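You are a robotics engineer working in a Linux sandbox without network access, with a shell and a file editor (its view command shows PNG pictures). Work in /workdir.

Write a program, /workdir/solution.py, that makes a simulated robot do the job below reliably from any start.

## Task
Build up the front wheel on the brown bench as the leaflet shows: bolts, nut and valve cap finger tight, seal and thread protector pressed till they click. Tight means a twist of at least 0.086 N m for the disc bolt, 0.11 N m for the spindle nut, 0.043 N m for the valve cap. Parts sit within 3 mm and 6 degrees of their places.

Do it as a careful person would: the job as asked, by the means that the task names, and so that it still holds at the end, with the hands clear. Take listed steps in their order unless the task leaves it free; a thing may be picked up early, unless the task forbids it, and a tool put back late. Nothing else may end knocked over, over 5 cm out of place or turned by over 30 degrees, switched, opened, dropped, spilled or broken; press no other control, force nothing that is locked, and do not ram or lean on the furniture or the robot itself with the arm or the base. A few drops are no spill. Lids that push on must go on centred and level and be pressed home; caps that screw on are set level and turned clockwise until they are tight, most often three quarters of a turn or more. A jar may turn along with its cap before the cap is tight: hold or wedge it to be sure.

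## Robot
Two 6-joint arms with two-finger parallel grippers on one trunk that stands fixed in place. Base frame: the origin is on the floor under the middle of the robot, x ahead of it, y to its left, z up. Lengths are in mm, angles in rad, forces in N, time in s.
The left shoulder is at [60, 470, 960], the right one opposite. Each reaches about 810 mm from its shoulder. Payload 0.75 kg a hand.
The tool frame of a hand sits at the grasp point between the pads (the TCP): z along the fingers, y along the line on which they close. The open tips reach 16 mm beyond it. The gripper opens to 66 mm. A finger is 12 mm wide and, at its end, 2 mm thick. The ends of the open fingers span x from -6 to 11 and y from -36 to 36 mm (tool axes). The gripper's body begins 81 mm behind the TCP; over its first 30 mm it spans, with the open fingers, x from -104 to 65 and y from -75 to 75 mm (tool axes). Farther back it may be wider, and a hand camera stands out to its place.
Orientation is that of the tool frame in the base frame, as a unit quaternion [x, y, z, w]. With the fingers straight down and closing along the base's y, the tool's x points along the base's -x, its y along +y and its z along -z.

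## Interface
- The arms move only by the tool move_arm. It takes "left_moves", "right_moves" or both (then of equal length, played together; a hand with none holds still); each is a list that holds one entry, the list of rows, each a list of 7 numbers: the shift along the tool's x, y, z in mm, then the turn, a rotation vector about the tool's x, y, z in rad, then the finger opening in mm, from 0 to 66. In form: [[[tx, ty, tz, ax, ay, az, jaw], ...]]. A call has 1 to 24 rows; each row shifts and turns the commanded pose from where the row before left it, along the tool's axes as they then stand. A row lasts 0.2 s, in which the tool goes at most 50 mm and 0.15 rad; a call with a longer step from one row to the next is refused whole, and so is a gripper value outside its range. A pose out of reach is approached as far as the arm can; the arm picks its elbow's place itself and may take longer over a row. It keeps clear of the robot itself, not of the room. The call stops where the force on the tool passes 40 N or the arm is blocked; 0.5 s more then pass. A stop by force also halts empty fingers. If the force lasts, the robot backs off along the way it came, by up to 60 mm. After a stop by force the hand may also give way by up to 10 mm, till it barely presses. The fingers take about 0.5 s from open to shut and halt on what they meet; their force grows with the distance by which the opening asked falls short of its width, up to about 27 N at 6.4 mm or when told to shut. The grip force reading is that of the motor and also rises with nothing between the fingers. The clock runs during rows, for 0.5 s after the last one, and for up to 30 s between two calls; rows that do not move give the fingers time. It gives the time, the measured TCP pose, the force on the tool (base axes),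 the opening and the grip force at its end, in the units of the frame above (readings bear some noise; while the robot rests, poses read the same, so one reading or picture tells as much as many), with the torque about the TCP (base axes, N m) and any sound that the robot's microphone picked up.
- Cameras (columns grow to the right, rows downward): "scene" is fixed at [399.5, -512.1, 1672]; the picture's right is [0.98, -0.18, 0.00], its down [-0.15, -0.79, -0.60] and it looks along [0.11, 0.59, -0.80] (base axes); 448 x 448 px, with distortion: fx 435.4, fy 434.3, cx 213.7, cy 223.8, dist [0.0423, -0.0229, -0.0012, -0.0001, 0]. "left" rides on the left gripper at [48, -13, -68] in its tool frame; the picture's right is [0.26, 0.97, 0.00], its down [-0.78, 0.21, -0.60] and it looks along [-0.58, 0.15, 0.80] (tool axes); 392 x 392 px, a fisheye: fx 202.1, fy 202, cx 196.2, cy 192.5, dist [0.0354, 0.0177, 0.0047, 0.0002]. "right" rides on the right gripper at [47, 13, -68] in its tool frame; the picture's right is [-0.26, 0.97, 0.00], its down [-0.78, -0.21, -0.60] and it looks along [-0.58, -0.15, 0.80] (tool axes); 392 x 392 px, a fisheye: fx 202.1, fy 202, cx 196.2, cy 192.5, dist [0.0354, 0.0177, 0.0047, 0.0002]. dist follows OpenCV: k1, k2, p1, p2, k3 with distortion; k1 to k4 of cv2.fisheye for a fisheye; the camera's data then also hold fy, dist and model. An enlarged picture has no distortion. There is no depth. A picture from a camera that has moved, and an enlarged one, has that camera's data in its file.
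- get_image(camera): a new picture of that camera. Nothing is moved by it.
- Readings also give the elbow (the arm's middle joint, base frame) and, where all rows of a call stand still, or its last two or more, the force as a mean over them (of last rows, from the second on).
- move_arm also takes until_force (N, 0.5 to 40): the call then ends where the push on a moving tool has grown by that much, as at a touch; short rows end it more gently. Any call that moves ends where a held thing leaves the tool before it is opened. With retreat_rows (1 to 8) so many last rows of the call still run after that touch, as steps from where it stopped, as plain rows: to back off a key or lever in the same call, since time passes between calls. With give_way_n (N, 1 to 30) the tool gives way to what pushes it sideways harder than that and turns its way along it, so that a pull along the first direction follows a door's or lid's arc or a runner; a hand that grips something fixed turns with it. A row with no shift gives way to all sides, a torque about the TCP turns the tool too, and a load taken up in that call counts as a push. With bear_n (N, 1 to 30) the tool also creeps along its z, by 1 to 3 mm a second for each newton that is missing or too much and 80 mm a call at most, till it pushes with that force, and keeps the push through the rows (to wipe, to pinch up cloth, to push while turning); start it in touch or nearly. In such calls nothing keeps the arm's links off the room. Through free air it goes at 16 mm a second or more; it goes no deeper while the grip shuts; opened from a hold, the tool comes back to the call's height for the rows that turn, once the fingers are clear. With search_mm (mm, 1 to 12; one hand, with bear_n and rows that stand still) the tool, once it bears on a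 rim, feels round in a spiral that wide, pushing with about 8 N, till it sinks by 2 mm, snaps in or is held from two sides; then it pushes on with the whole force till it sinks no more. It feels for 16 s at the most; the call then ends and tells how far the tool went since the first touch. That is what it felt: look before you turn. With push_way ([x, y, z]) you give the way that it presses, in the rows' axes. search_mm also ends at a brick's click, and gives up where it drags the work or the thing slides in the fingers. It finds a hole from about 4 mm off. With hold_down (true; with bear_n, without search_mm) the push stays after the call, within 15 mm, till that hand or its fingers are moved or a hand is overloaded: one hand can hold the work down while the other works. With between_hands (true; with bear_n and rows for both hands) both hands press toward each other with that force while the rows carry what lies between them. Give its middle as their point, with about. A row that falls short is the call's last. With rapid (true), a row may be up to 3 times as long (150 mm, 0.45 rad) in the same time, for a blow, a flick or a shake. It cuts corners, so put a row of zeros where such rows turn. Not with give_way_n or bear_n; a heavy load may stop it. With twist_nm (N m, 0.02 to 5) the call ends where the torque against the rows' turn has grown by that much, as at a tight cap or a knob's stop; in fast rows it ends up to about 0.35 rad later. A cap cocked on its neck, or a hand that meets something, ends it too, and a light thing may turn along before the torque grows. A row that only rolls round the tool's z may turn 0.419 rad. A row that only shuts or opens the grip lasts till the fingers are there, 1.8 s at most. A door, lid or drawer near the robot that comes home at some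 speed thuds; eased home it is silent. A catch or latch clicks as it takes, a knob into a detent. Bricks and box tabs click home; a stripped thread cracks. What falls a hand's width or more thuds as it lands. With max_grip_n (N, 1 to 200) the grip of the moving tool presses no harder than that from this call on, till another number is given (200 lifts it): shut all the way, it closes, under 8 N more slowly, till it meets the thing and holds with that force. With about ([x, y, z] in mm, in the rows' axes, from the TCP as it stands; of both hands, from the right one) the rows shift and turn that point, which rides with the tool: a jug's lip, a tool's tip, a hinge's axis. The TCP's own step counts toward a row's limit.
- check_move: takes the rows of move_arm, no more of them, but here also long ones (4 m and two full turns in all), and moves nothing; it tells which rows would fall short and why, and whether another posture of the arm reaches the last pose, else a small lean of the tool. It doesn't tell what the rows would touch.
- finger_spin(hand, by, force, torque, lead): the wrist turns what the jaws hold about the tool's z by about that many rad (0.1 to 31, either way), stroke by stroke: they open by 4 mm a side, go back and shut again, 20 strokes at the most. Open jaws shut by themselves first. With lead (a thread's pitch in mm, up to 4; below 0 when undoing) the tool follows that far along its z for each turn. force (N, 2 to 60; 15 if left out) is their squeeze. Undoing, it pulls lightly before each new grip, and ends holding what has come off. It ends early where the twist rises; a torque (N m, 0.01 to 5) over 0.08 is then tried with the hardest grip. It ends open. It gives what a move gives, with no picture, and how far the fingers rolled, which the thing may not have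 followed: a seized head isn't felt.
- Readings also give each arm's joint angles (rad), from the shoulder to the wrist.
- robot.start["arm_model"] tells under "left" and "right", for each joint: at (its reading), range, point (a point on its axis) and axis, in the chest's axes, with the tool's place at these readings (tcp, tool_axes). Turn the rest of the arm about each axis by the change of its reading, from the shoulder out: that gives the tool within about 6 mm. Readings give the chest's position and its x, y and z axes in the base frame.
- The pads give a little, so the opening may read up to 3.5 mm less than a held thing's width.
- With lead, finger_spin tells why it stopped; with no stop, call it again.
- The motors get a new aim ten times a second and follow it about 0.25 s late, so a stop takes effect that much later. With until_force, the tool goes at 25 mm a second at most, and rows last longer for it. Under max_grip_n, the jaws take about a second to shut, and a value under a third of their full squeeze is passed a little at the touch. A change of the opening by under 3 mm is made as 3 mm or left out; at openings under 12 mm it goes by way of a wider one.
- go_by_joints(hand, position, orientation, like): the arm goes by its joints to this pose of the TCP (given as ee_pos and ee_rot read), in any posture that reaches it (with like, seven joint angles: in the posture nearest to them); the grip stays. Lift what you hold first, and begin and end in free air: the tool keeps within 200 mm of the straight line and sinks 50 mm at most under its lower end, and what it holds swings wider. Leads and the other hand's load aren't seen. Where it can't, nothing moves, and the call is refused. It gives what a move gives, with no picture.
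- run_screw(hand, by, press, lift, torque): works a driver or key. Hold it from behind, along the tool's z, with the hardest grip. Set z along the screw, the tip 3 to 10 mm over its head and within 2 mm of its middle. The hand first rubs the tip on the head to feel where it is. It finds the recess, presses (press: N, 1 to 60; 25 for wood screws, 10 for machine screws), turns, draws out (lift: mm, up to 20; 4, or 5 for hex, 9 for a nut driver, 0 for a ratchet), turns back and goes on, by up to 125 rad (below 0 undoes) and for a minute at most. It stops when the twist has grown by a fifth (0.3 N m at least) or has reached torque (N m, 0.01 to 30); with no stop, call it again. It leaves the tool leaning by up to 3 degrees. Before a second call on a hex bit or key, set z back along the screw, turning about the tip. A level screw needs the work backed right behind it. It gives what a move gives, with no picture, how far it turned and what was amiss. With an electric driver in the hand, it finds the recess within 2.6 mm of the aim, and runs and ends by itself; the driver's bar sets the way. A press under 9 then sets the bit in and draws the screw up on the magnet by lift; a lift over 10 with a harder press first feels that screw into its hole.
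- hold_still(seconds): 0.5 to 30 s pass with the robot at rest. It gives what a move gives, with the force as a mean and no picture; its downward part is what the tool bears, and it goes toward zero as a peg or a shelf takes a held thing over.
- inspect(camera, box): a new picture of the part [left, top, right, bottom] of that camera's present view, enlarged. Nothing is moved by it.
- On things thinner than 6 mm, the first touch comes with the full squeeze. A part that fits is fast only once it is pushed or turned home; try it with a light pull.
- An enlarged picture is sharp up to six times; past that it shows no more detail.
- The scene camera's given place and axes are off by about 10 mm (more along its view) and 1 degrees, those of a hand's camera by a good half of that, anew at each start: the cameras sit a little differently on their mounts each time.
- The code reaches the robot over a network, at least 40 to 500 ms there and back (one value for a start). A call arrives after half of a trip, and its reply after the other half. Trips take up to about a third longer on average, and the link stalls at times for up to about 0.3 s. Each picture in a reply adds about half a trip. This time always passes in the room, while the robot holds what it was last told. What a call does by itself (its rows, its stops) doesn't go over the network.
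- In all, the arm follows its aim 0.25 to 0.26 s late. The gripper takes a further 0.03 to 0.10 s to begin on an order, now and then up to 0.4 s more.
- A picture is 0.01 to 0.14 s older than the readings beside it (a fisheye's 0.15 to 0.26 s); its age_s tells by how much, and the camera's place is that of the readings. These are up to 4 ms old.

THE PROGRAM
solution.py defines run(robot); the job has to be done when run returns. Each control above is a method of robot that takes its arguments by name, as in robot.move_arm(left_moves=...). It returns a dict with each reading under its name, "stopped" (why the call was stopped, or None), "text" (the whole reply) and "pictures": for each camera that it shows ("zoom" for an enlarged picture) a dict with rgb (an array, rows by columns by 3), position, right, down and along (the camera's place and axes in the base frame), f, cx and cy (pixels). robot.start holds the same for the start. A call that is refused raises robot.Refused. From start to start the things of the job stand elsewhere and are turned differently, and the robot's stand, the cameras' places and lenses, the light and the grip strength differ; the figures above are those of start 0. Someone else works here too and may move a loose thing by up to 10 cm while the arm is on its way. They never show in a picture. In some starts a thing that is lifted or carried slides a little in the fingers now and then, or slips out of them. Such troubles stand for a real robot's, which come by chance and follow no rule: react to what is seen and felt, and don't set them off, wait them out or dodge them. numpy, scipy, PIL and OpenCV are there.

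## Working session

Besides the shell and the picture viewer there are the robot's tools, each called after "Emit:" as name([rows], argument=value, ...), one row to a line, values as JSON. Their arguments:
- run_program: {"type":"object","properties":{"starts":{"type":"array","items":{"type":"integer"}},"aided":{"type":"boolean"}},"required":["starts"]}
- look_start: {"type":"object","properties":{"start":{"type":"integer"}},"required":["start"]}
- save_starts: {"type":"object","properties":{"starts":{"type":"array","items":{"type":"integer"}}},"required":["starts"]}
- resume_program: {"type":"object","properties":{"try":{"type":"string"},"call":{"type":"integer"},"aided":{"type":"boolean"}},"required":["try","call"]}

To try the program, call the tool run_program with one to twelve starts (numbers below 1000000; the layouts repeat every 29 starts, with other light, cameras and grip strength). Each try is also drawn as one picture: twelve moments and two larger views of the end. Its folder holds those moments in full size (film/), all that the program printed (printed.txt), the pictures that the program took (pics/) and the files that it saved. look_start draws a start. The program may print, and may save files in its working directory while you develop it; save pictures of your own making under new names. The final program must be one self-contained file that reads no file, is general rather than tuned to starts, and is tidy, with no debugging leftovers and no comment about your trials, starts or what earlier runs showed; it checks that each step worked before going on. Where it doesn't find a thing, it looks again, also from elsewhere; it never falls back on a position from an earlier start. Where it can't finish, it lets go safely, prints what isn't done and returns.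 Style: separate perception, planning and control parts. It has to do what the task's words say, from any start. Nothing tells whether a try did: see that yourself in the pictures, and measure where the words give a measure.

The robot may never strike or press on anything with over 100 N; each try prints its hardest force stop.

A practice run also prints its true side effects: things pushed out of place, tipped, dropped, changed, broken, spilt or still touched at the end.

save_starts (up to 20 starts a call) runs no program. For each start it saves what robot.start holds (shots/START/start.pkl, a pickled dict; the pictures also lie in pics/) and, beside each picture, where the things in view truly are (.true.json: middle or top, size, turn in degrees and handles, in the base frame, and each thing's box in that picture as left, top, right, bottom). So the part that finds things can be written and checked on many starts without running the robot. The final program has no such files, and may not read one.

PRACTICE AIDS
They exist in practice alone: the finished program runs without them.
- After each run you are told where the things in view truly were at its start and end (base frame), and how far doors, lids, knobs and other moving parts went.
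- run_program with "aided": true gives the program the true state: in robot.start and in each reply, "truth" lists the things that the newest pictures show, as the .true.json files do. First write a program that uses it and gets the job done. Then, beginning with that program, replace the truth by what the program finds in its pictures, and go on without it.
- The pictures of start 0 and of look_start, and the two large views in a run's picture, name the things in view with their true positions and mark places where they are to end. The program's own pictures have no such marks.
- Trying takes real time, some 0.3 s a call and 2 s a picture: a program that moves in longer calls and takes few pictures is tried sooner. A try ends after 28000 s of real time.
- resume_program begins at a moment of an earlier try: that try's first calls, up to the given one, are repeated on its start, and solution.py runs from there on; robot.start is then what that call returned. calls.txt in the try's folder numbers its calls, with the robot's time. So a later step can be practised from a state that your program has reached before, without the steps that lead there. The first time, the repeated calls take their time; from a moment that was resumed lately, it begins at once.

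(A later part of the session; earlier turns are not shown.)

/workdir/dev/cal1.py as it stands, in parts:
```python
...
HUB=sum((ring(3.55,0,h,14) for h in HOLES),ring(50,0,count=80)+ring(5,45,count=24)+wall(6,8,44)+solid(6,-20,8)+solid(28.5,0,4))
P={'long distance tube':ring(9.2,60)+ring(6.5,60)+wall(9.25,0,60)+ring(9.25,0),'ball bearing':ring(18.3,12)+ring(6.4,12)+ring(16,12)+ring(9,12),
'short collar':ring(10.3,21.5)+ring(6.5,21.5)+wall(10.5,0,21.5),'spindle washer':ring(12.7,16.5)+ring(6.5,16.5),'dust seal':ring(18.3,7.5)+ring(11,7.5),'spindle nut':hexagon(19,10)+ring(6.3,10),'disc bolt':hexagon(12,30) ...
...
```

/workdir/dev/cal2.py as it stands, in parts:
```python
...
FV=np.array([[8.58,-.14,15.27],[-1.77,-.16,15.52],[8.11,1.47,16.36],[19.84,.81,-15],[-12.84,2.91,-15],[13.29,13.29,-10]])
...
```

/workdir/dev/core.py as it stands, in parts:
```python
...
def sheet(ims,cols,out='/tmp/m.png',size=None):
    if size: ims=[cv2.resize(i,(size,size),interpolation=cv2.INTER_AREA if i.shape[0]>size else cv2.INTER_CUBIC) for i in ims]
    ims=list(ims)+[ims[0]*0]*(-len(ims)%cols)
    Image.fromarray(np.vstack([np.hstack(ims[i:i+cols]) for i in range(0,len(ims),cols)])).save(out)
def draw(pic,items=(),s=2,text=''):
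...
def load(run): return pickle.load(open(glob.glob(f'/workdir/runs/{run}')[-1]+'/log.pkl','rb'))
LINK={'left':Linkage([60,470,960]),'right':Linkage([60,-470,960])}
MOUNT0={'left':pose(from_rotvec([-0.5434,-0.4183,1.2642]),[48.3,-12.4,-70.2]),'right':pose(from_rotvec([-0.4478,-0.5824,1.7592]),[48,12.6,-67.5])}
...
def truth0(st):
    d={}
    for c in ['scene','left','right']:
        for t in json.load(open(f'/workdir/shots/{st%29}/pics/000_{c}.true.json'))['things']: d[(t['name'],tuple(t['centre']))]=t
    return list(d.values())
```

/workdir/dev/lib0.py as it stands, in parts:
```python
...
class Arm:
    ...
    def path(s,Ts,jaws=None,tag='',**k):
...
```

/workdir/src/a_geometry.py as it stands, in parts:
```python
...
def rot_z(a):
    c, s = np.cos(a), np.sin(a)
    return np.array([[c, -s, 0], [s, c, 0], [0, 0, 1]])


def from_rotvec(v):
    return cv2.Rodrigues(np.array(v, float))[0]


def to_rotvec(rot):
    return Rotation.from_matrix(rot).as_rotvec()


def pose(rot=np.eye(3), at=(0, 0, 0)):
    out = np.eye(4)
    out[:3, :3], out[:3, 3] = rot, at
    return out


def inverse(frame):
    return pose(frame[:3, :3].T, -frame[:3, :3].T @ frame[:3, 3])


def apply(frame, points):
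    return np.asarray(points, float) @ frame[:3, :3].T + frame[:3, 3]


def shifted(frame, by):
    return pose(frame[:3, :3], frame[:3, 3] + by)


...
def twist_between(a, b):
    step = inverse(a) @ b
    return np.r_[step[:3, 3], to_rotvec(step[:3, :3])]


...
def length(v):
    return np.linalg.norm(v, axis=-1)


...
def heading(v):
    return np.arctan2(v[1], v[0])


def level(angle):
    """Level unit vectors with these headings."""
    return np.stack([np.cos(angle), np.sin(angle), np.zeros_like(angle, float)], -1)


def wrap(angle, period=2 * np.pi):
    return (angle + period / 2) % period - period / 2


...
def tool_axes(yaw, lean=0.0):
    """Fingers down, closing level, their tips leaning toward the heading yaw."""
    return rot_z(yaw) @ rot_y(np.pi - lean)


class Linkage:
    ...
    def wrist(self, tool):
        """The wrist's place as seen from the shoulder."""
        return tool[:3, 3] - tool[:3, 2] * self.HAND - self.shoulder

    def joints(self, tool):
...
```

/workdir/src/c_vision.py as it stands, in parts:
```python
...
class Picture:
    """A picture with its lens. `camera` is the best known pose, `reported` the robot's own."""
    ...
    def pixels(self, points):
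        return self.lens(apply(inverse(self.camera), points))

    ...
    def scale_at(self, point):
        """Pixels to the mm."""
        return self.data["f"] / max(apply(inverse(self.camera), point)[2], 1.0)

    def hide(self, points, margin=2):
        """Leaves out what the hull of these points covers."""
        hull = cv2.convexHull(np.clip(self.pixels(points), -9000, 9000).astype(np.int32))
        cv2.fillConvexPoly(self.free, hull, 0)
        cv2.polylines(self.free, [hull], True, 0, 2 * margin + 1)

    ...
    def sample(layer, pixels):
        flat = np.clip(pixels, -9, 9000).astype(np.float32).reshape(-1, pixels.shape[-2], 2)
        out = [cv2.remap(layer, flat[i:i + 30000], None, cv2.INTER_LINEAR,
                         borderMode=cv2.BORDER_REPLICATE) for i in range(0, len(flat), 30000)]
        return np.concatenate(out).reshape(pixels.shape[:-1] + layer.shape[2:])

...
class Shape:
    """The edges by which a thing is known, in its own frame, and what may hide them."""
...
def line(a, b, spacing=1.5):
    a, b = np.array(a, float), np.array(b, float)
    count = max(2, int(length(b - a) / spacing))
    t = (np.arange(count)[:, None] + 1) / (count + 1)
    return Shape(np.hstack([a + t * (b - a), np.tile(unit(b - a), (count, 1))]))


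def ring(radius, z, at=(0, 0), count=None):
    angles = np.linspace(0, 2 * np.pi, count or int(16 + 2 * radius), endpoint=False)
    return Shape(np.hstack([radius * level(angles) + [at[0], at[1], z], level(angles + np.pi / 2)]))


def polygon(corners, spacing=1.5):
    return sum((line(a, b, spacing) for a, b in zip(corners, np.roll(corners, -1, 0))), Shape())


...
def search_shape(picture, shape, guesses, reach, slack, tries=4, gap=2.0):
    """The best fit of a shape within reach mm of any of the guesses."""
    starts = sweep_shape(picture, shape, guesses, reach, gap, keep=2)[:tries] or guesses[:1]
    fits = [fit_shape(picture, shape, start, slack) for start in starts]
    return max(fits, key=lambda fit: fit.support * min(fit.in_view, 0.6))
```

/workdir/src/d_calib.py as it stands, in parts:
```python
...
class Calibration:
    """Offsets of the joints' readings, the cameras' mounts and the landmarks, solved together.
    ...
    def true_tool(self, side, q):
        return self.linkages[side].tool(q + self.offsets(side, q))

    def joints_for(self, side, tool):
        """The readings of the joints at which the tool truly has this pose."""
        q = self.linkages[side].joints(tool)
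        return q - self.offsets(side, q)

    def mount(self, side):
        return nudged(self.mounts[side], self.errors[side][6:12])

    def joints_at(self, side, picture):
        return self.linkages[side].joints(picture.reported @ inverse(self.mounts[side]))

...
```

```bash
cd /workdir
cat > dev/hand1.py <<'E'
from core import *
LOG=[]
def dump(): pickle.dump(LOG,open('log.pkl','wb'))
def start_no(): return int(''.join(ch for ch in os.getcwd().split('start')[-1].split('_')[0] if ch.isdigit()))
FISH=dict(f=202.1,fy=202.,cx=196.2,cy=192.5,dist=np.array([0.0354,0.0177,0.0047,0.0002]),model='fisheye',rgb=np.zeros((392,392,3),np.uint8),right=[1,0,0],down=[0,1,0],along=[0,0,1],position=[0,0,0])
class H1:
    PLAY=np.array([2.5,11,6,3,4,5])*1e-3
    def __init__(s,robot,side,cal):
        s.robot,s.side,s.cal,s.link=robot,side,cal,LINK[side];s.jaw=66.;s.lag=np.zeros(6)
        s.note(robot.start if side+'_ee_pos' in robot.start else robot.hold_still(seconds=.5),aim=False);s.aim=s.link.tool(s.q);s.goal=s.tool;s.fish=Picture(FISH);s.sgn=np.zeros(6)
    def note(s,r,tag='',aim=True):
        s.r=r;h=s.side;s.q=s.link.joints(pose(Rotation.from_quat(r[h+'_ee_rot']).as_matrix(),r[h+'_ee_pos']));s.F=np.array(r.get(h+'_mean force',r[h+'_wrist_force']));s.M=np.array(r[h+'_wrist_torque']);s.w=r[h+'_gripper_width']
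        if aim: LOG.append(dict(kind='move',h=h,tag=tag,cmd=s.aim.copy(),tool=s.tool,r={k:v for k,v in r.items() if k!='pictures'}))
        extra={k:v for k,v in r.items() if not k.startswith(('left_','right_','chest','left joints','right joints')) and k not in('text','pictures','time_s','truth') and v is not None}
        if extra and aim: print('  >>',tag,r['time_s'],list(dict.fromkeys(str(v) if k in(v,'stopped') else f'{k}: {v}' for k,v in extra.items())))
        return r
    @property
    def tool(s): return s.cal.true_tool(s.side,s.q)
    def send(s,aims,jaws=None,tag='',**k):
        for i in range(0,len(aims),24):
            rows=[]
            for j,a in enumerate(aims[i:i+24]):
                if jaws is not None: s.jaw=jaws[i+j]
                rows.append([float(v) for v in (*twist_between(s.aim,a),s.jaw)]);s.aim=a
            r=s.note(s.robot.move_arm(**{s.side+'_moves':[rows]},**k),tag)
            if r['stopped']: s.resync();break
        return r
    def resync(s): s.aim=s.link.tool(s.q+s.lag);s.goal=s.tool
    def between(s,A,B,step,ang):
        v=to_rotvec(A[:3,:3].T@B[:3,:3]);d=B[:3,3]-A[:3,3];n=max(1,int(np.ceil(max(length(d)/step,length(v)/ang))))
        return [pose(A[:3,:3]@from_rotvec(v*t),A[:3,3]+d*t) for t in np.arange(1,n+1)/n]
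    def go(s,T,jaw=None,step=35,ang=.11,rest=1,**k):
        if jaw is not None: s.jaw=jaw
        q=s.cal.joints_for(s.side,T);s.sgn=np.clip((q-s.q)/.004,-1,1);s.goal=T
        A=s.link.tool(q+s.lag+s.PLAY*s.sgn)
        return s.send(s.between(s.aim,A,step,ang)+[A]*rest,**k)
    def learn(s,g=.6): s.lag+=g*(s.cal.joints_for(s.side,s.goal)-s.q)
    def err(s,pt=(3,0,15)): return apply(s.tool,pt)-apply(s.goal,pt)
    def settle(s,T,tol=.7,ztol=1.5,n=10,pt=(3,0,15),**k):
        for i in range(n):
            s.go(T,rest=1 if i==0 else 0,tag='settle',**k);e=s.err(pt);a=length(twist_between(s.tool,T)[3:])
            if length(e[:2])<tol and abs(e[2])<ztol and a<.015: break
            s.learn(.8 if i==0 else .4)
        return i+1,e
    def shift(s,d,**k): return s.go(shifted(s.goal,d),**k)
    def grip(s,w,n=1,**k): s.jaw=w;return s.send([s.aim]*n,**k)
    def down(s): return [float(v) for v in s.tool[:3,:3].T@-UP]
    def cam(s): return s.tool@s.cal.mount(s.side)
    def zoom(s,X,radius,tag=''):
        s.fish.camera=s.cam();X=np.array(X,float);uv=s.fish.pixels(X);hw=min(195,202*np.arctan(radius/length(X-s.fish.camera[:3,3])));uv=np.clip(uv,hw,392-hw)
        r=s.robot.inspect(camera=s.side,box=[int(v) for v in (*(uv-hw),*(uv+hw))]);p=Picture(r['pictures']['zoom']);p.camera=s.cal.true_tool(s.side,s.cal.joints_at(s.side,p))@s.cal.mount(s.side)
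        LOG.append(dict(kind='pic',h=s.side,tag=tag,p=p.data,camera=p.camera,truth=r.get('truth'),w=s.w));s.truth=r.get('truth');return p
    def say(s,tag): print(tag,'tip',apply(s.tool,[3.4,0,15.4]),'err',s.err(),twist_between(s.goal,s.tool)[3:]/DEG,'F',s.F,'w',s.w,'dq',((s.link.joints(s.aim)-s.q-s.lag)*1e3).round())
def scene(robot,X,radius,tag='',st=None):
    sc=Picture(pickle.load(open(f'/workdir/shots/{start_no()}/start.pkl','rb'))['pictures']['scene']);X=np.array(X,float)
    uv=sc.pixels(X);hw=max(sc.scale_at(X)*radius,20);uv=np.clip(uv,hw,448-hw)
    r=robot.inspect(camera='scene',box=[int(v) for v in (*(uv-hw),*(uv+hw))]);LOG.append(dict(kind='pic',h='scene',tag=tag,p=r['pictures']['zoom'],truth=r.get('truth')));return r.get('truth')
def tr(truth,name): return [(t['centre'],t['yaw'],t['tilt'],t['foot_top_z']) for t in truth or [] if name in t['name']]
def setup(robot):
    c=Calibration(LINK,MOUNT0);c.errors=pickle.load(open('/workdir/dev/cal.pkl','rb'))[start_no()]
    return H1(robot,'left',c),H1(robot,'right',c)
def tip_pose(at,yaw,lean,pt=(3.4,0,15.4)):
    R=tool_axes(yaw,lean);return pose(R,np.array(at,float)-R@pt)
E
cat > solution.py <<'E'
import sys; sys.path.insert(0,'/workdir/dev')
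from hand1 import *
def run(robot):
    L,R=setup(robot);hub=np.array([555.,230,865])
    A=tip_pose(hub+[-42,0,8],-.45+np.pi/2*0,20*DEG)
    L.go(shifted(A,[0,0,80]),jaw=0);print(L.settle(A))
    for i in range(7):
        L.shift([0,0,-8],step=4,rest=2);L.say('push%d'%i)
    L.zoom(hub,70,'pushed')
    print(L.settle(A));L.zoom(hub,70,'free')
    L.shift([0,0,-40],step=2,until_force=6);L.say('until')
    L.grip(0,3);L.say('rest');L.go(A);L.say('up');print(L.settle(A))
    L.settle(shifted(A,[0,0,-6]));L.send([L.aim]*12,bear_n=15,push_way=L.down());L.say('bear');L.grip(0,3);L.say('rest');L.go(A);L.say('up');print(L.settle(A))
    L.shift([0,0,70],jaw=40)
    B=tip_pose(hub+[0,0,35],-.45,20*DEG);L.go(shifted(B,[0,0,40]));print(L.settle(B))
    for i in range(6):
        L.shift(level(np.array(-.45+np.pi/2))*10,step=4,rest=2);L.say('side%d'%i)
    print(tr(scene(robot,hub,300),'wheel'))
    L.settle(B);L.shift([0,0,100])
    for lean in (60,75):
        C=tip_pose([670,-215,830],.3,lean*DEG);R.go(shifted(C,[-60,0,100]),jaw=12);R.settle(C)
        for i in range(11):
            R.shift([0,0,-8],step=4)
            if R.err()[2]>4: R.say('cam%d'%lean)
            if R.err()[2]>10: break
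        scene(robot,[600,-230,780],150,'cam');R.go(C)
    dump()
E
```

```text
(no output)
```

Emit:
run_program(starts=[8], aided=true)

```text
start 8: the program ran to its end; ended at 130 s after 103 calls; force stops 1, the hardest at 54 N; side effects: none; picture: runs/007_start8/film.png
truly, at the start (base frame, mm): long distance tube middle [300.0, -269.0, 770.0], turned 74.0 degrees; ball bearing middle [439.0, -153.0, 746.0], turned 160.0 degrees; brake disc middle [373.0, 676.0, 758.0], turned -84.0 degrees; short collar middle [355.0, -80.0, 751.0], turned 10.0 degrees; spindle washer middle [302.0, -63.0, 755.0], turned -100.0 degrees; dust seal middle [308.0, -161.0, 744.0], turned -71.0 degrees; disc bolt middle [287.0, -224.0, 758.0], turned -89.0 degrees; disc bolt middle [327.0, -224.0, 758.0], turned -89.0 degrees; disc bolt middle [367.0, -223.0, 758.0], turned -89.0 degrees; disc bolt middle [407.0, -222.0, 758.0], turned -89.0 degrees; spindle nut middle [360.0, -39.0, 745.0], turned -104.0 degrees; thread protector middle [256.0, 509.0, 748.0], turned -107.0 degrees; valve cap middle [245.0, 95.0, 748.0], turned -94.0 degrees; washer peg middle [302.0, -63.0, 749.0], turned -100.0 degrees; bench wheel middle [555.0, 230.0, 826.0], turned -90.0 degrees; bolt block middle [347.0, -223.0, 750.0], turned -89.0 degrees
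truly, at the end (base frame, mm): long distance tube middle [300.0, -269.0, 770.0], turned 74.0 degrees; ball bearing middle [439.0, -153.0, 746.0], turned 160.0 degrees; brake disc middle [373.0, 676.0, 758.0], turned -84.0 degrees; short collar middle [355.0, -80.0, 751.0], turned 10.0 degrees; spindle washer middle [302.0, -63.0, 755.0], turned -100.0 degrees; dust seal middle [308.0, -161.0, 744.0], turned -71.0 degrees; disc bolt middle [287.0, -224.0, 758.0], turned -89.0 degrees; disc bolt middle [327.0, -224.0, 758.0], turned -89.0 degrees; disc bolt middle [367.0, -223.0, 758.0], turned -89.0 degrees; disc bolt middle [407.0, -222.0, 758.0], turned -89.0 degrees; spindle nut middle [360.0, -39.0, 745.0], turned -104.0 degrees; thread protector middle [256.0, 509.0, 748.0], turned -107.0 degrees; valve cap middle [245.0, 95.0, 748.0], turned -94.0 degrees; bench wheel middle [555.0, 230.0, 826.0], turned -90.0 degrees; leaflet middle [794.0, 230.0, 1033.0], turned -90.0 degrees; red plug middle [426.0, -378.0, 746.0], turned -90.0 degrees
0, 0, [743.0, 910.0])]
  >> settle 76.7 ['stops so far: 1, the hardest at 54 N']
  >> settle 77.6 ['stops so far: 1, the hardest at 54 N']
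  >> settle 78.5 ['stops so far: 1, the hardest at 54 N']
  >> settle 79.5 ['stops so far: 1, the hardest at 54 N']
  >> settle 80.4 ['stops so far: 1, the hardest at 54 N']
  >> settle 81.3 ['stops so far: 1, the hardest at 54 N']
  >> settle 82.2 ['stops so far: 1, the hardest at 54 N']
  >>  84.0 ['stops so far: 1, the hardest at 54 N']
  >>  87.4 ['stops so far: 1, the hardest at 54 N']
  >> settle 89.2 ['stops so far: 1, the hardest at 54 N']
  >> settle 90.1 ['stops so far: 1, the hardest at 54 N']
  >> settle 91.1 ['stops so far: 1, the hardest at 54 N']
  >> settle 92.0 ['stops so far: 1, the hardest at 54 N']
  >> settle 93.2 ['stops so far: 1, the hardest at 54 N']
  >>  95.1 ['stops so far: 1, the hardest at 54 N']
  >>  96.4 ['stops so far: 1, the hardest at 54 N']
  >>  97.7 ['stops so far: 1, the hardest at 54 N']
  >>  99.0 ['stops so far: 1, the hardest at 54 N']
  >>  100.4 ['stops so far: 1, the hardest at 54 N']
  >>  101.7 ['stops so far: 1, the hardest at 54 N']
  >>  103.0 ['stops so far: 1, the hardest at 54 N']
  >>  104.3 ['stops so far: 1, the hardest at 54 N']
  >>  105.7 ['stops so far: 1, the hardest at 54 N']
  >>  107.2 ['stops so far: 1, the hardest at 54 N']
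  >>  108.5 ['stops so far: 1, the hardest at 54 N']
cam60 tip [ 671.27 -213.37  747.48] err [1.26 1.63 5.48] [-0.2  -0.53  0.38] F [-11.4  -3.6   9.5] w 11.8 dq [-1. 19. -7.  5.  3. -8.]
  >>  110.6 ['stops so far: 1, the hardest at 54 N']
  >>  112.3 ['stops so far: 1, the hardest at 54 N']
  >> settle 114.0 ['stops so far: 1, the hardest at 54 N']
  >> settle 114.9 ['stops so far: 1, the hardest at 54 N']
  >> settle 115.9 ['stops so far: 1, the hardest at 54 N']
  >> settle 116.8 ['stops so far: 1, the hardest at 54 N']
  >>  118.3 ['stops so far: 1, the hardest at 54 N']
  >>  119.8 ['stops so far: 1, the hardest at 54 N']
  >>  121.2 ['stops so far: 1, the hardest at 54 N']
  >>  122.7 ['stops so far: 1, the hardest at 54 N']
  >>  124.0 ['stops so far: 1, the hardest at 54 N']
  >>  125.5 ['stops so far: 1, the hardest at 54 N']
  >>  126.8 ['stops so far: 1, the hardest at 54 N']
  >>  128.4 ['stops so far: 1, the hardest at 54 N']
cam75 tip [ 674.58 -212.13  778.45] err [ 4.57  2.86 12.44] [-0.19 -1.5   0.38] F [-14.7  -5.2  17.5] w 11.8 dq [  0.  23.   4.   7.  -1. -12.]
  >>  130.2 ['stops so far: 1, the hardest at 54 N']
```

```bash
cd /workdir; head -n 22 $(ls -d runs/* | tail -1)/printed.txt | tr -s ' '
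```

```text
(10, array([-0.07, -1.39, -0.47]))
push0 tip [514.74 230.17 870.75] err [1.73 0.17 5.76] [-0.3 -0.87 -0.31] F [ 1.7 -0.48 4.04] w 0.0 dq [ 1. 23. 4. -6. 1. 8.]
push1 tip [514.43 229.41 867.11] err [ 1.43 -0.59 10.12] [ 0.03 -0.8 0.12] F [-1.87 1.08 13.5 ] w 0.0 dq [ 0. 29. 10. -3. -12. 2.]
push2 tip [514.63 229.35 867.06] err [ 1.62 -0.64 18.06] [ 0.04 -1.4 0.06] F [-8.6 5.07 21.18] w 0.0 dq [ -1. 46. 9. 1. -18. -7.]
push3 tip [515.3 229.32 866.79] err [ 2.28 -0.68 25.8 ] [ 0.08 -1.88 0.09] F [-15.55 8.71 34.52] w 0.0 dq [ -1. 62. 10. 2. -26. -8.]
 >> 20.9 ['stopped in row 2 (left hand): the force on the tool passed its limit at 54 N (the readings are from after the stop); the commanded pose is now the measured one', 'stops so far: 1, the hardest at 54 N']
push4 tip [515.17 227.79 867.33] err [0. 0. 0.] [0. 0. 0.] F [-4.5 0.4 0.1] w 0.0 dq [ 0. 0. 0. -0. -0. -0.]
 >> 22.9 ['stops so far: 1, the hardest at 54 N']
push5 tip [516.12 227.45 867.45] err [ 0.95 -0.35 8.12] [ 0.14 -0.48 -0.02] F [-4.58 2.41 18.42] w 0.0 dq [ -1. 25. 11. 5. -15. -6.]
 >> 24.6 ['stops so far: 1, the hardest at 54 N']
push6 tip [516.41 227.28 867.3 ] err [ 1.24 -0.51 15.97] [ 0.14 -1.08 -0.08] F [-11.77 6.84 29.27] w 0.0 dq [ -2. 42. 10. 7. -20. -8.]
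 >> settle 26.0 ['stops so far: 1, the hardest at 54 N']
 >> settle 27.1 ['stops so far: 1, the hardest at 54 N']
 >> settle 28.0 ['stops so far: 1, the hardest at 54 N']
 >> settle 28.9 ['stops so far: 1, the hardest at 54 N']
 >> settle 29.8 ['stops so far: 1, the hardest at 54 N']
 >> settle 30.8 ['stops so far: 1, the hardest at 54 N']
(6, array([-0.09, 0.16, -0.57]))
 >> 34.1 ["stopped in row 11 (left hand): the force on the tool changed by as much as was asked; the commanded pose now lies on the row's line, as far along as the tool got", 'stops so far: 1, the hardest at 54 N']
until tip [514.85 228.51 867.31] err [0. 0. 0.] [0. 0. 0.] F [ 3.2 -1.7 1.7] w 0.0 dq [-0. -0. 0. 0. 0. -0.]
 >> 35.4 ['stops so far: 1, the hardest at 54 N']
rest tip [513.4 229.28 867.24] err [-1.44 0.77 -0.07] [0.15 0.7 0.15] F [-0.14 -0.08 -1.09] w 0.0 dq [ -1. -1. 5. 6. -16. -8.]
```

```bash
cd /workdir; tail -n +23 runs/007_start8/printed.txt | grep -v "\['stops so far" | tr -s ' ' | head -20; sed -i "s/not in('text','pictures','time_s','truth')/not in('text','pictures','time_s','truth','stops so far')/" dev/hand1.py; cd dev; python3 - <<'E'
from cal1 import *
L=load('007_start8');ims=[]
for e in L:
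    if e['kind']=='pic':
        p=Picture(e['p'])
        if e['h']=='left':
            p.camera=e['camera'];f=search_shape(p,HUB,[pose(at=[555,230,865])],6,[5,5,5,.03,.03,.03]);print(e['tag'],f.support,twist_between(pose(at=[555,230,865]),f.pose)/[1,1,1,DEG,DEG,DEG]);ims.append(draw(p,[(HUB,f.pose)]))
        else: ims.append(p.rgb)
sheet([ims[0],ims[-2],ims[-1]],3,size=420)
E
```

```text
up tip [510.03 232.92 869.39] err [-2.96 2.92 -3.61] [-0.24 1.37 -0.34] F [ 1.5 -0.3 -8.2] w 0.0 dq [ -2. -17. -4. -1. -16. 3.]
(4, array([ 0.14, 0.33, -0.76]))
bear tip [513.25 230.28 867.13] err [0.24 0.28 0.14] [-0.2 -0.64 -0.09] F [-7.5 4.07 17.34] w 0.0 dq [ 1. 12. -7. -4. 18. 3.]
rest tip [513.25 230.28 867.13] err [0.24 0.28 0.14] [-0.2 -0.64 -0.09] F [-9.44 5.04 18.59] w 0.0 dq [ 1. 12. -7. -4. 18. 3.]
up tip [512.38 230.17 867.4 ] err [-0.62 0.17 -5.6 ] [-0.08 -0.31 0.25] F [ 1.3 -1.5 -1. ] w 0.0 dq [ 2. -15. -22. -7. 29. 5.]
(10, array([-0.2 , -0.39, -1.58]))
(1, array([ 0.25, -0.47, -0.29]))
side0 tip [560.07 239.74 899.36] err [ 0.72 0.74 -0.64] [ 0. -0.13 0.01] F [-2.94 1.26 -1.66] w 40.0 dq [ 0. -2. -2. -2. 7. 2.]
side1 tip [561.83 242.61 899.6 ] err [-1.87 -5.4 -0.4 ] [ 0.29 -0.15 0.43] F [-3.04 -0.11 -2.33] w 40.3 dq [12. 1. -7. -1. 8. 5.]
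side2 tip [561.95 242.73 899.62] err [ -6.1 -14.29 -0.38] [ 0.86 -0.22 1.06] F [-4.18 -2.43 -1.59] w 40.6 dq [ 28. 4. -10. 5. 11. 5.]
side3 tip [562.08 242.92 899.77] err [-10.32 -23.11 -0.23] [1.03 0.13 1.72] F [-12.8 -0.91 0.17] w 40.9 dq [47. 10. -6. 3. 2. 15.]
side4 tip [562.67 243.06 899.38] err [-14.08 -31.97 -0.62] [1.65 0.18 2.56] F [-16.75 -2.04 -1. ] w 41.2 dq [63. 8. -7. 7. -2. 11.]
side5 tip [563.25 242.95 899.19] err [-17.85 -41.08 -0.81] [2.22 0.38 3.63] F [-20.39 -2.69 0.6 ] w 41.4 dq [79. 8. -5. 16. -6. 4.]
[([555.0, 230.0, 826.0], -90.0, 0, [743.0, 910.0])]
cam60 tip [ 671.27 -213.37 747.48] err [1.26 1.63 5.48] [-0.2 -0.53 0.38] F [-11.4 -3.6 9.5] w 11.8 dq [-1. 19. -7. 5. 3. -8.]
cam75 tip [ 674.58 -212.13 778.45] err [ 4.57 2.86 12.44] [-0.19 -1.5 0.38] F [-14.7 -5.2 17.5] w 11.8 dq [ 0. 23. 4. 7. -1. -12.]
pushed 0.3627450980392157 [ 0.79 -0.56 -0.56  0.05  0.15 -0.01]
free 0.35784313725490197 [ 0.06  0.07 -0.26  0.03  0.51  0.06]
```

View /tmp/m.png

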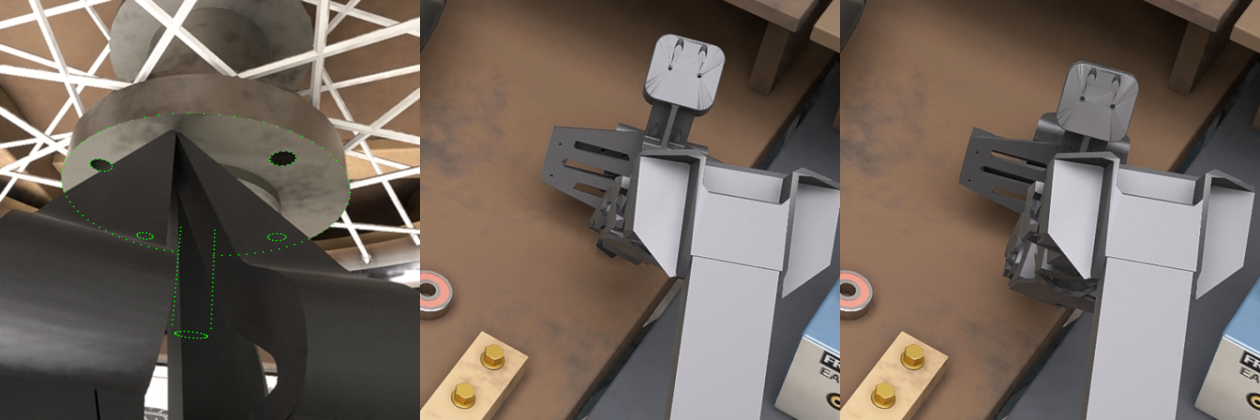

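```bash
cd /workdir
cd dev; python3 - <<'E'
from cal1 import *
c=Calibration(LINK,MOUNT0);c.errors=pickle.load(open('cal.pkl','rb'))[8]
W=[e for e in load('005_start8') if e['tag']=='wide']+[e for e in load('006_start8') if e['tag']=='wide']
pics=[]
for e in W:
    p=Picture(e['p']);p.camera=c.true_tool(e['h'],c.joints_at(e['h'],p))@c.mount(e['h']);T=p.camera@inverse(c.mount(e['h']))
    for sg in(-1,1):
        v=np.array([[9,32,17],[-3,32,17],[9,36,17],[30,32,-40],[-35,32,-70],[30,70,-40],[-35,75,-75],[30,32,-60],[-20,32,-85]])*[1,sg,1];p.hide(apply(T,v),4)
    pics.append(p)
hub=np.array([555,230,0.])
def sweep(c0,half,step,zs,win):
    g=np.arange(-half,half,step);cost=[];col=[]
    for z in zs:
        X=np.stack(np.broadcast_arrays(c0[0]-g[:,None],c0[1]-g[None,:],float(z)),-1);V=[]
        for p in pics[::2]:
            uv=p.pixels(X);v=p.sample(p.tone,uv);v[p.sample(p.free,uv)<.9]=np.nan;V.append(v)
        V=np.array(V);m=np.nanmean(V,0);cost.append(cv2.GaussianBlur(np.nan_to_num(np.nanmean(np.minimum(np.abs(V-m).mean(-1),25),0),nan=25),(0,0),win));col.append(m)
    k=np.argmin(cost,0);im=np.take_along_axis(np.array(col),k[None,...,None],0)[0]
    return np.nan_to_num((im/16)**2-5).clip(0,255).astype(np.uint8),np.array(zs)[k]
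import warnings;warnings.simplefilter('ignore')
def tor(R,r,zc): return sum((ring(R+r*np.cos(a),zc+r*np.sin(a),count=150) for a in np.radians([0,45,90])),Shape())
S=tor(246,37,803)+ring(3,866,(-165,0),8)+line([145,-500,900],[145,500,900],10)+polygon(np.array([[-230,-215,770],[-230,-145,770],[0,-145,770],[0,-215,770]]),5)+line([-335,-500,740],[-335,560,740],10)+line([-375,-600,833],[-375,380,833],10)
sheet([draw(pics[i],[(S,pose(at=hub))],text=str(i)) for i in (1,6,12,47)],2,size=680)
pickle.dump([(p.data,p.camera) for p in pics],open('/tmp/wide.pkl','wb'))
E
```

```text
(no output)
```

View /tmp/m.png

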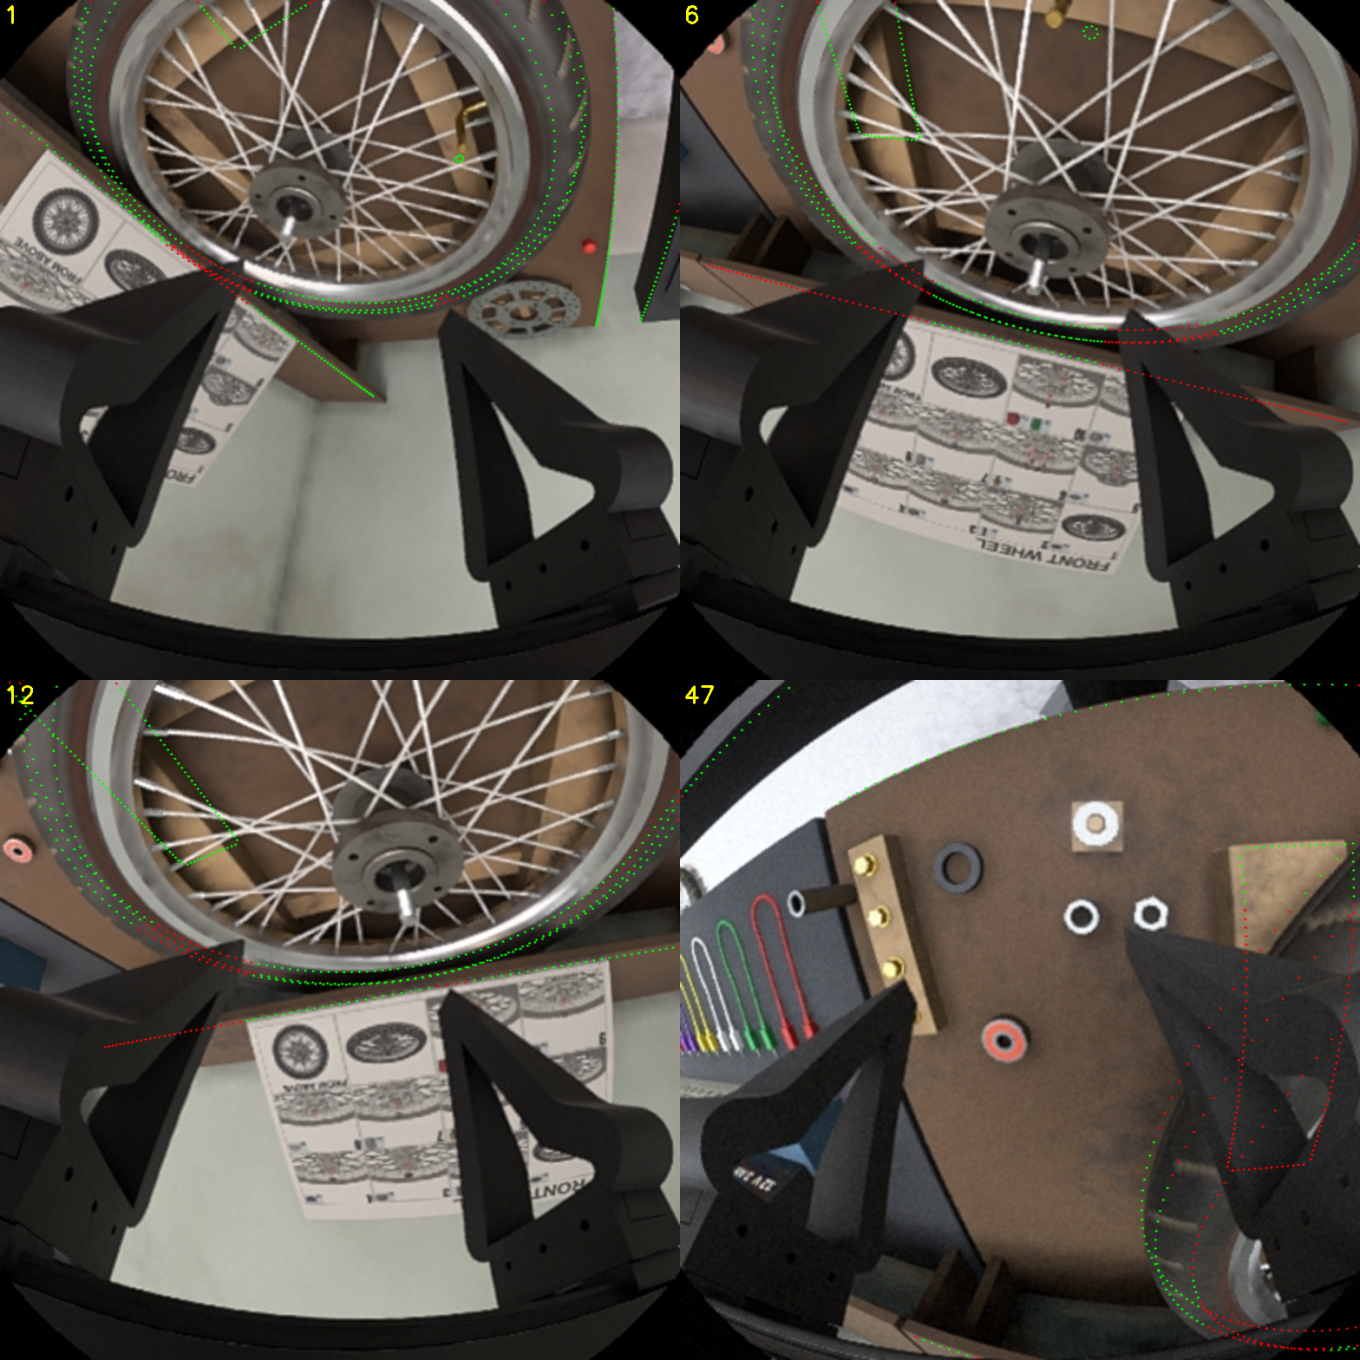

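```bash
cd /workdir
cat > dev/plan1.py <<'E'
from hand1 import *
TIP=np.array([3.4,0,15.4])
def hand_points(w):
    pts=[]
    for z,x0,x1,y0,y1 in [(16,-2.5,9,0,2),(8,-5,12,0,6),(0,-8,15,0,9),(-15,-13,20,1,16),(-30,-19,26,2,23),(-45,-24,31,3,32),(-60,-28,34,3,42),(-81,-28,34,0,40)]:
        pts+=[(x,s*(w/2+y),z) for x in(x0,(x0+x1)/2,x1) for y in(y0,y1) for s in(-1,1)]
    pts+=list(product((-35,45),(-62,-30,0,30,62),(-81,-111)))+list(product((66,),(-30,0,30),(-80,-105)))+list(product((50,),(-25,0,25),(-62,)))
    pts+=list(product((-104,-70),(-23,23),(-81,-125)))+list(product((-40,40),(-40,40),(-150,-200)))
    return np.array(pts,float)
def box_d(P,lo,hi):
    d=np.maximum(np.array(lo)-P,P-np.array(hi));return length(np.maximum(d,0))+np.minimum(d.max(-1),0)
def clear(P,hub,posts):
    Q=P-[hub[0],hub[1],0]
    d=[np.hypot(length(Q[...,:2])-245,Q[...,2]-810)-42,box_d(Q,(-232,-224,0),(232,224,772)),box_d(Q,(143,-2000,0),(900,2000,902)),box_d(P,(-900,-612,0),(182,612,835))]
    for x,y,r,top in posts:
        a=length(P[...,:2]-[x,y])-r;b=P[...,2]-top;d.append(np.hypot(np.maximum(a,0),np.maximum(b,0))+np.minimum(np.maximum(a,b),0))
    return np.min(d,0)
def options(side,at,lean,w,hub,posts,yaws=None):
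    base=heading(at-LINK[side].shoulder);H=hand_points(w);best=(-99,None)
    for yaw in (base+np.arange(-90,91,10)*DEG if yaws is None else yaws):
        if abs(wrap(yaw-base))>1.7: continue
        T=tip_pose(at,yaw,lean);reach=max(length(LINK[side].wrist(T)),length(LINK[side].wrist(shifted(T,60*UP))))
        if reach>594: continue
        sc=min(clear(apply(T,H),hub,posts).min(),18)-3*abs(wrap(yaw-base))-max(0,reach-570)*.1
        if sc>best[0]: best=(sc,yaw)
    return best
RAD={'tube':9.5,'bearing':18.5,'collar':10.5,'washer':23,'seal':18.5,'bolt':26,'nut':11,'protector':9.5,'cap':6,'disc':110}
HT={'tube':60,'bearing':12,'collar':21.5,'washer':2.5,'seal':7.5,'bolt':24,'nut':10,'protector':16,'cap':15}
WID={'tube':18.6,'bearing':37,'collar':21,'washer':26,'seal':37,'bolt':12,'nut':19,'protector':19,'cap':12}
GH={'tube':48,'bearing':7,'collar':13,'washer':0,'seal':4,'bolt':18.5,'nut':4.5,'protector':7,'cap':7}
def things(st): return [(t['name'].split()[-1],t) for t in truth0(st) if t['name'].split()[-1] in RAD]
def posts_of(st,gone): return [(*t['centre'][:2],RAD[n],t['foot_top_z'][1]) for n,t in things(st) if n not in gone]
def find_spot(hub,posts,lean,w,h):
    best=(-99,)
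    for x in np.arange(hub[0]-305,hub[0]-100,15):
        for y in np.arange(hub[1]-400,hub[1]-100,15):
            at=np.array([x,y,740+h])
            if clear(at,hub,posts)<25: continue
            a=options('left',at,lean,w+14,hub,posts)
            if a[0]<best[0]: continue
            b=options('right',at,10*DEG,w+10,hub,posts)
            if min(a[0],b[0])>best[0]: best=(min(a[0],b[0]),at,a[1],b[1])
    return best
def travel(A,T,z=965,jaw=None):
    def lifted(X):
        X=shifted(X,UP*max(0,z-X[2,3]));w=A.link.wrist(X);ex=length(w[:2])-np.sqrt(590**2-w[2]**2)
        return shifted(X,-max(ex,0)*level(heading(w)))
    A.go(lifted(A.goal),rest=0,step=25);A.go(lifted(T),rest=0,jaw=jaw);A.go(T,step=25)
def pick(A,at,yaw,lean,w,z=965,up=45,**k):
    T=tip_pose(at,yaw,lean);travel(A,shifted(T,30*UP),jaw=min(66,w+14),z=z);A.settle(shifted(T,20*UP),tol=1.5,ztol=3);n,e=A.settle(T,tol=.8,ztol=.8,step=10)
    A.zoom(at,35,'pre');A.grip(0,**k);A.grip(0,2);G=A.tool;A.say('picked');A.shift(up*UP,step=12);A.zoom(apply(A.tool,TIP),35,'held');return G
def put(A,at,yaw,lean,w,z=965):
    T=tip_pose(at,yaw,lean);travel(A,shifted(T,30*UP),z=z);A.settle(shifted(T,6*UP),tol=1.5,ztol=2,step=10);A.go(shifted(T,-1.5*UP),step=3);A.say('put');A.grip(w+10);A.shift(35*UP,step=10)
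E
cat > solution.py <<'E'
import sys; sys.path.insert(0,'/workdir/dev')
from plan1 import *
from cal1 import P
PP={n.split()[-1]:s for n,s in P.items()}
PP['bearing']=ring(6.1,12)+ring(9.5,12)+ring(15.5,12)+ring(18,12)
def run(robot):
    L,R=setup(robot);hub=np.array([555.,230,865]);st=8;gone=[];lean=15*DEG
    travel(L,tip_pose([400,330,980],-.4,lean))
    for n,release in (('tube',871.5),('bearing',871.5),('seal',871.5)):
        t=dict(things(st))[n];gone.append(n);posts=posts_of(st,gone);w=WID[n];h=GH[n]
        sc,spot,yl,yr=find_spot(hub,posts,lean,w,h);at=np.r_[t['centre'][:2],740+h];o=options('right',at,10*DEG,w+14,hub,posts);print(n,sc,spot,yl,yr,o)
        pick(R,at,o[1],10*DEG,w,z=900);put(R,spot,yr,10*DEG,w,z=900);travel(R,tip_pose([400,-300,930],.4,.2),z=900)
        travel(L,tip_pose(spot+45*UP,yl,lean),jaw=66);pic=L.zoom(spot,40,'look');print(tr(L.truth,n))
        f=search_shape(pic,PP[n],[pose(at=[*spot[:2],740])],8,[5,5,.5,.002,.002,.1]);print(f.support,f.pose[:3,3])
        G=pick(L,f.pose[:3,3]+h*UP,yl,lean,w);held=inverse(G)@f.pose
        T=pose(rot_z(-.45-yl),[555,230,910])@inverse(held);foot=held[:3,3]
        travel(L,shifted(T,15*UP),z=935+h);print(L.settle(shifted(T,2.5*UP),pt=foot,tol=.5,ztol=1,n=15,step=8));L.zoom([555,230,915],40,'over');print(tr(scene(robot,[555,230,915],60,'over'),n))
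        L.go(shifted(T,-5*UP),step=2);L.say('in');L.zoom([555,230,905],40,'in')
        if L.err()[2]>3.5:
            L.send([L.aim]*4,bear_n=5,search_mm=4,push_way=L.down());L.say('searched');L.resync()
        L.go(shifted(T,(release-h-910)*UP),step=5);L.say('down');L.zoom([555,230,875],45,'down');print(tr(scene(robot,[555,230,885],60,'down'),n))
        L.grip(w+8);L.shift(70*UP,step=10);L.grip(66);L.zoom([555,230,870],55,'after');print(tr(L.truth,n))
        if n!='seal': travel(L,tip_pose([400,330,980],-.4,lean))
        dump()
E
```

```text
(no output)
```

Emit:
run_program(starts=[8], aided=true)

```text
start 8: the program ran to its end; ended at 289 s after 220 calls; force stops 0; side effects: none; picture: runs/008_start8/film.png
truly, at the start (base frame, mm): long distance tube middle [300.0, -269.0, 770.0], turned 74.0 degrees; ball bearing middle [439.0, -153.0, 746.0], turned 160.0 degrees; brake disc middle [373.0, 676.0, 758.0], turned -84.0 degrees; short collar middle [355.0, -80.0, 751.0], turned 10.0 degrees; spindle washer middle [302.0, -63.0, 755.0], turned -100.0 degrees; dust seal middle [308.0, -161.0, 744.0], turned -71.0 degrees; disc bolt middle [287.0, -224.0, 758.0], turned -89.0 degrees; disc bolt middle [327.0, -224.0, 758.0], turned -89.0 degrees; disc bolt middle [367.0, -223.0, 758.0], turned -89.0 degrees; disc bolt middle [407.0, -222.0, 758.0], turned -89.0 degrees; spindle nut middle [360.0, -39.0, 745.0], turned -104.0 degrees; thread protector middle [256.0, 509.0, 748.0], turned -107.0 degrees; valve cap middle [245.0, 95.0, 748.0], turned -94.0 degrees; washer peg middle [302.0, -63.0, 749.0], turned -100.0 degrees; bench wheel middle [555.0, 230.0, 826.0], turned -90.0 degrees; bolt block middle [347.0, -223.0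, 750.0], turned -89.0 degrees
truly, at the end (base frame, mm): long distance tube middle [555.0, 230.0, 820.0], turned 140.0 degrees; ball bearing middle [555.0, 230.0, 886.0], turned -71.0 degrees; brake disc middle [373.0, 676.0, 758.0], turned -84.0 degrees; short collar middle [355.0, -80.0, 751.0], turned 10.0 degrees; spindle washer middle [302.0, -63.0, 755.0], turned -100.0 degrees; dust seal middle [559.0, 227.0, 896.0], turned -40.0 degrees; disc bolt middle [287.0, -224.0, 758.0], turned -89.0 degrees; disc bolt middle [327.0, -224.0, 758.0], turned -89.0 degrees; disc bolt middle [367.0, -223.0, 758.0], turned -89.0 degrees; disc bolt middle [407.0, -222.0, 758.0], turned -89.0 degrees; spindle nut middle [360.0, -39.0, 745.0], turned -104.0 degrees; thread protector middle [256.0, 509.0, 748.0], turned -107.0 degrees; valve cap middle [245.0, 95.0, 748.0], turned -94.0 degrees; bench wheel middle [555.0, 230.0, 826.0], turned -90.0 degrees; red plug middle [426.0, -378.0, 746.0], turned -90.0 degrees; bolt block middle [347.0, -223.0, 750.0], turned -89.0 degrees
13 -0.25  0.27] F [ 1.8 -0.8  3.1] w 17.9 dq [ 1.  8. 11. -4. -8.  1.]
down tip [554.69 229.72 871.75] err [ 0.32 -1.09  2.73] [ 0.01 -0.37  0.15] F [ 1.5 -1.4  4.7] w 17.9 dq [ 2. 16.  6. -2. -2. -6.]
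[([555.0, 230.0, 858.0], 140.0, 0, [828.0, 888.0])]
[([555.0, 230.0, 820.0], 140.0, 0, [790.0, 850.0])]
bearing 14.523970358283474 [ 280. -110.  747.] -1.9063837903281207 1.3713127747432345 (np.float64(18.0), np.float64(0.6965522156427912))
picked tip [ 439.15 -152.21  747.15] err [0.15 0.79 0.16] [-0.12 -0.12  0.05] F [4.33 3.61 0.14] w 36.1 dq [-1. -3.  4. -6.  1.  4.]
put tip [ 281.25 -109.19  747.11] err [1.25 0.81 1.62] [ 0.16 -0.48  0.3 ] F [-3.4 -5.8  4.9] w 36.1 dq [ 3. 15.  1.  0.  2.  2.]
[([281.0, -108.0, 746.0], -162.0, 0, [740.0, 752.0])]
1.0 [ 278.83 -109.31  740.99]
picked tip [ 279.03 -109.94  747.7 ] err [ 0.2  -0.63 -0.29] [-0.02 -0.07  0.04] F [ 0.34 -1.18  0.09] w 35.8 dq [ 0. -8.  1.  4. -3. -4.]
(15, array([ 0.21, -0.5 , -0.47]))
[([554.0, 230.0, 919.0], -79.0, 0, [913.0, 925.0])]
in tip [555.88 230.02 913.36] err [ 0.23 -0.1   1.66] [-0.02 -0.18 -0.01] F [ 6.6 -2.7  2.7] w 35.8 dq [ 0. 12.  6.  0. -4. -4.]
down tip [558.54 228.38 886.36] err [ 2.88 -1.74 15.16] [ 0.04 -1.59  0.22] F [ 1.   0.7 15.2] w 35.0 dq [ 0. 35. 12.  0. -6. -3.]
[([555.0, 230.0, 888.0], -73.0, 1, [882.0, 895.0])]
[([555.0, 230.0, 888.0], -73.0, 1, [882.0, 895.0])]
seal 15.422409641319218 [ 295. -125.  744.] -1.3691769837959147 0.9728272758411219 (np.float64(13.050746327801946), np.float64(1.5926104213227585))
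picked tip [ 307.9  -160.58  743.9 ] err [-0.11  0.42 -0.1 ] [-0.02  0.04 -0.12] F [ 0.8   0.66 -0.05] w 23.5 dq [-2. -4.  4. -1. -3.  4.]
put tip [ 294.23 -125.75  743.79] err [-0.77 -0.75  1.28] [-0.15  0.3  -0.37] F [-5.9 -7.9 10.4] w 23.5 dq [  2.  15.   1.  -5. -13.   8.]
[([294.0, -126.0, 744.0], -107.0, 0, [740.0, 747.0])]
0.7444444444444445 [ 292.13 -126.7   740.64]
picked tip [ 291.44 -127.11  744.32] err [-0.7  -0.41 -0.32] [ 0.22 -0.01  0.03] F [-5.79 12.86  3.43] w 23.8 dq [-0.  9.  7.  3. -6. -0.]
(3, array([ 0.18, -0.35, -0.37]))
[([555.0, 229.0, 918.0], -55.0, 1, [914.0, 922.0])]
in tip [554.97 228.72 909.22] err [ 0.06 -0.47  0.54] [ 0.09 -0.19 -0.02] F [ 0.8 -0.3  4.1] w 23.8 dq [ 0. 13.  4.  2. -1. -5.]
down tip [558.07 227.13 893.03] err [ 3.15 -2.06 21.86] [ 0.02 -1.83 -0.29] F [-5.9  4.3 26.9] w 34.7 dq [  1.  43.  20.   1. -19.   6.]
[([559.0, 227.0, 896.0], -41.0, 3, [891.0, 901.0])]
[([559.0, 227.0, 896.0], -40.0, 3, [890.0, 901.0])]
```

```bash
cd /workdir; cat > dev/show.py <<'E'
from core import *
run=sys.argv[1] if sys.argv[1]!='last' else os.path.basename(sorted(glob.glob('/workdir/runs/*'))[-1])
tags=sys.argv[4:]
ims=[]
for e in load(run):
    if e['kind']=='pic' and (not tags or e['tag'] in tags):
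        im=cv2.resize(e['p']['rgb'],(int(sys.argv[3]),)*2,interpolation=cv2.INTER_AREA);cv2.putText(im,e['tag'],(2,12),0,.4,(255,255,0));ims.append(im)
sheet(ims,int(sys.argv[2]))
E
cd dev; python3 show.py last 6 220 over in down after; head -n 12 $(ls -d ../runs/* | tail -1)/printed.txt | tr -s ' '
```

```text
tube 18.0 [265. -95. 788.] -1.2227360551453321 1.0705158985700445 (np.float64(18.0), np.float64(0.6971922590007653))
picked tip [ 299.74 -268.74 788.1 ] err [-0.25 0.26 0.1 ] [-0.07 0.17 0.07] F [ 5.7 5.6 -2.53] w 17.4 dq [ -1. -10. 6. -6. -8. 5.]
put tip [265.85 -95.01 787.55] err [ 0.85 -0.01 1.06] [ 0.12 -0.15 -0.11] F [ 0. -0.7 5.1] w 17.4 dq [ 0. 14. 5. 6. -4. -5.]
[([267.0, -93.0, 770.0], 96.0, 0, [740.0, 800.0])]
0.6149068322981367 [265.83 -94.38 740.67]
picked tip [265.98 -93.31 786.18] err [ 0.15 1.07 -2.48] [-0.09 0.16 0.1 ] F [ 0.27 -1.05 -0.08] w 17.9 dq [-1. -7. 0. 0. -0. -4.]
(15, array([0.04, 0.33, 0.01]))
[([554.0, 231.0, 944.0], 140.0, 0, [914.0, 974.0])]
in tip [554.88 230.59 953.64] err [ 0.51 -0.22 3.13] [-0.13 -0.25 0.27] F [ 1.8 -0.8 3.1] w 17.9 dq [ 1. 8. 11. -4. -8. 1.]
down tip [554.69 229.72 871.75] err [ 0.32 -1.09 2.73] [ 0.01 -0.37 0.15] F [ 1.5 -1.4 4.7] w 17.9 dq [ 2. 16. 6. -2. -2. -6.]
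[([555.0, 230.0, 858.0], 140.0, 0, [828.0, 888.0])]
[([555.0, 230.0, 820.0], 140.0, 0, [790.0, 850.0])]
```

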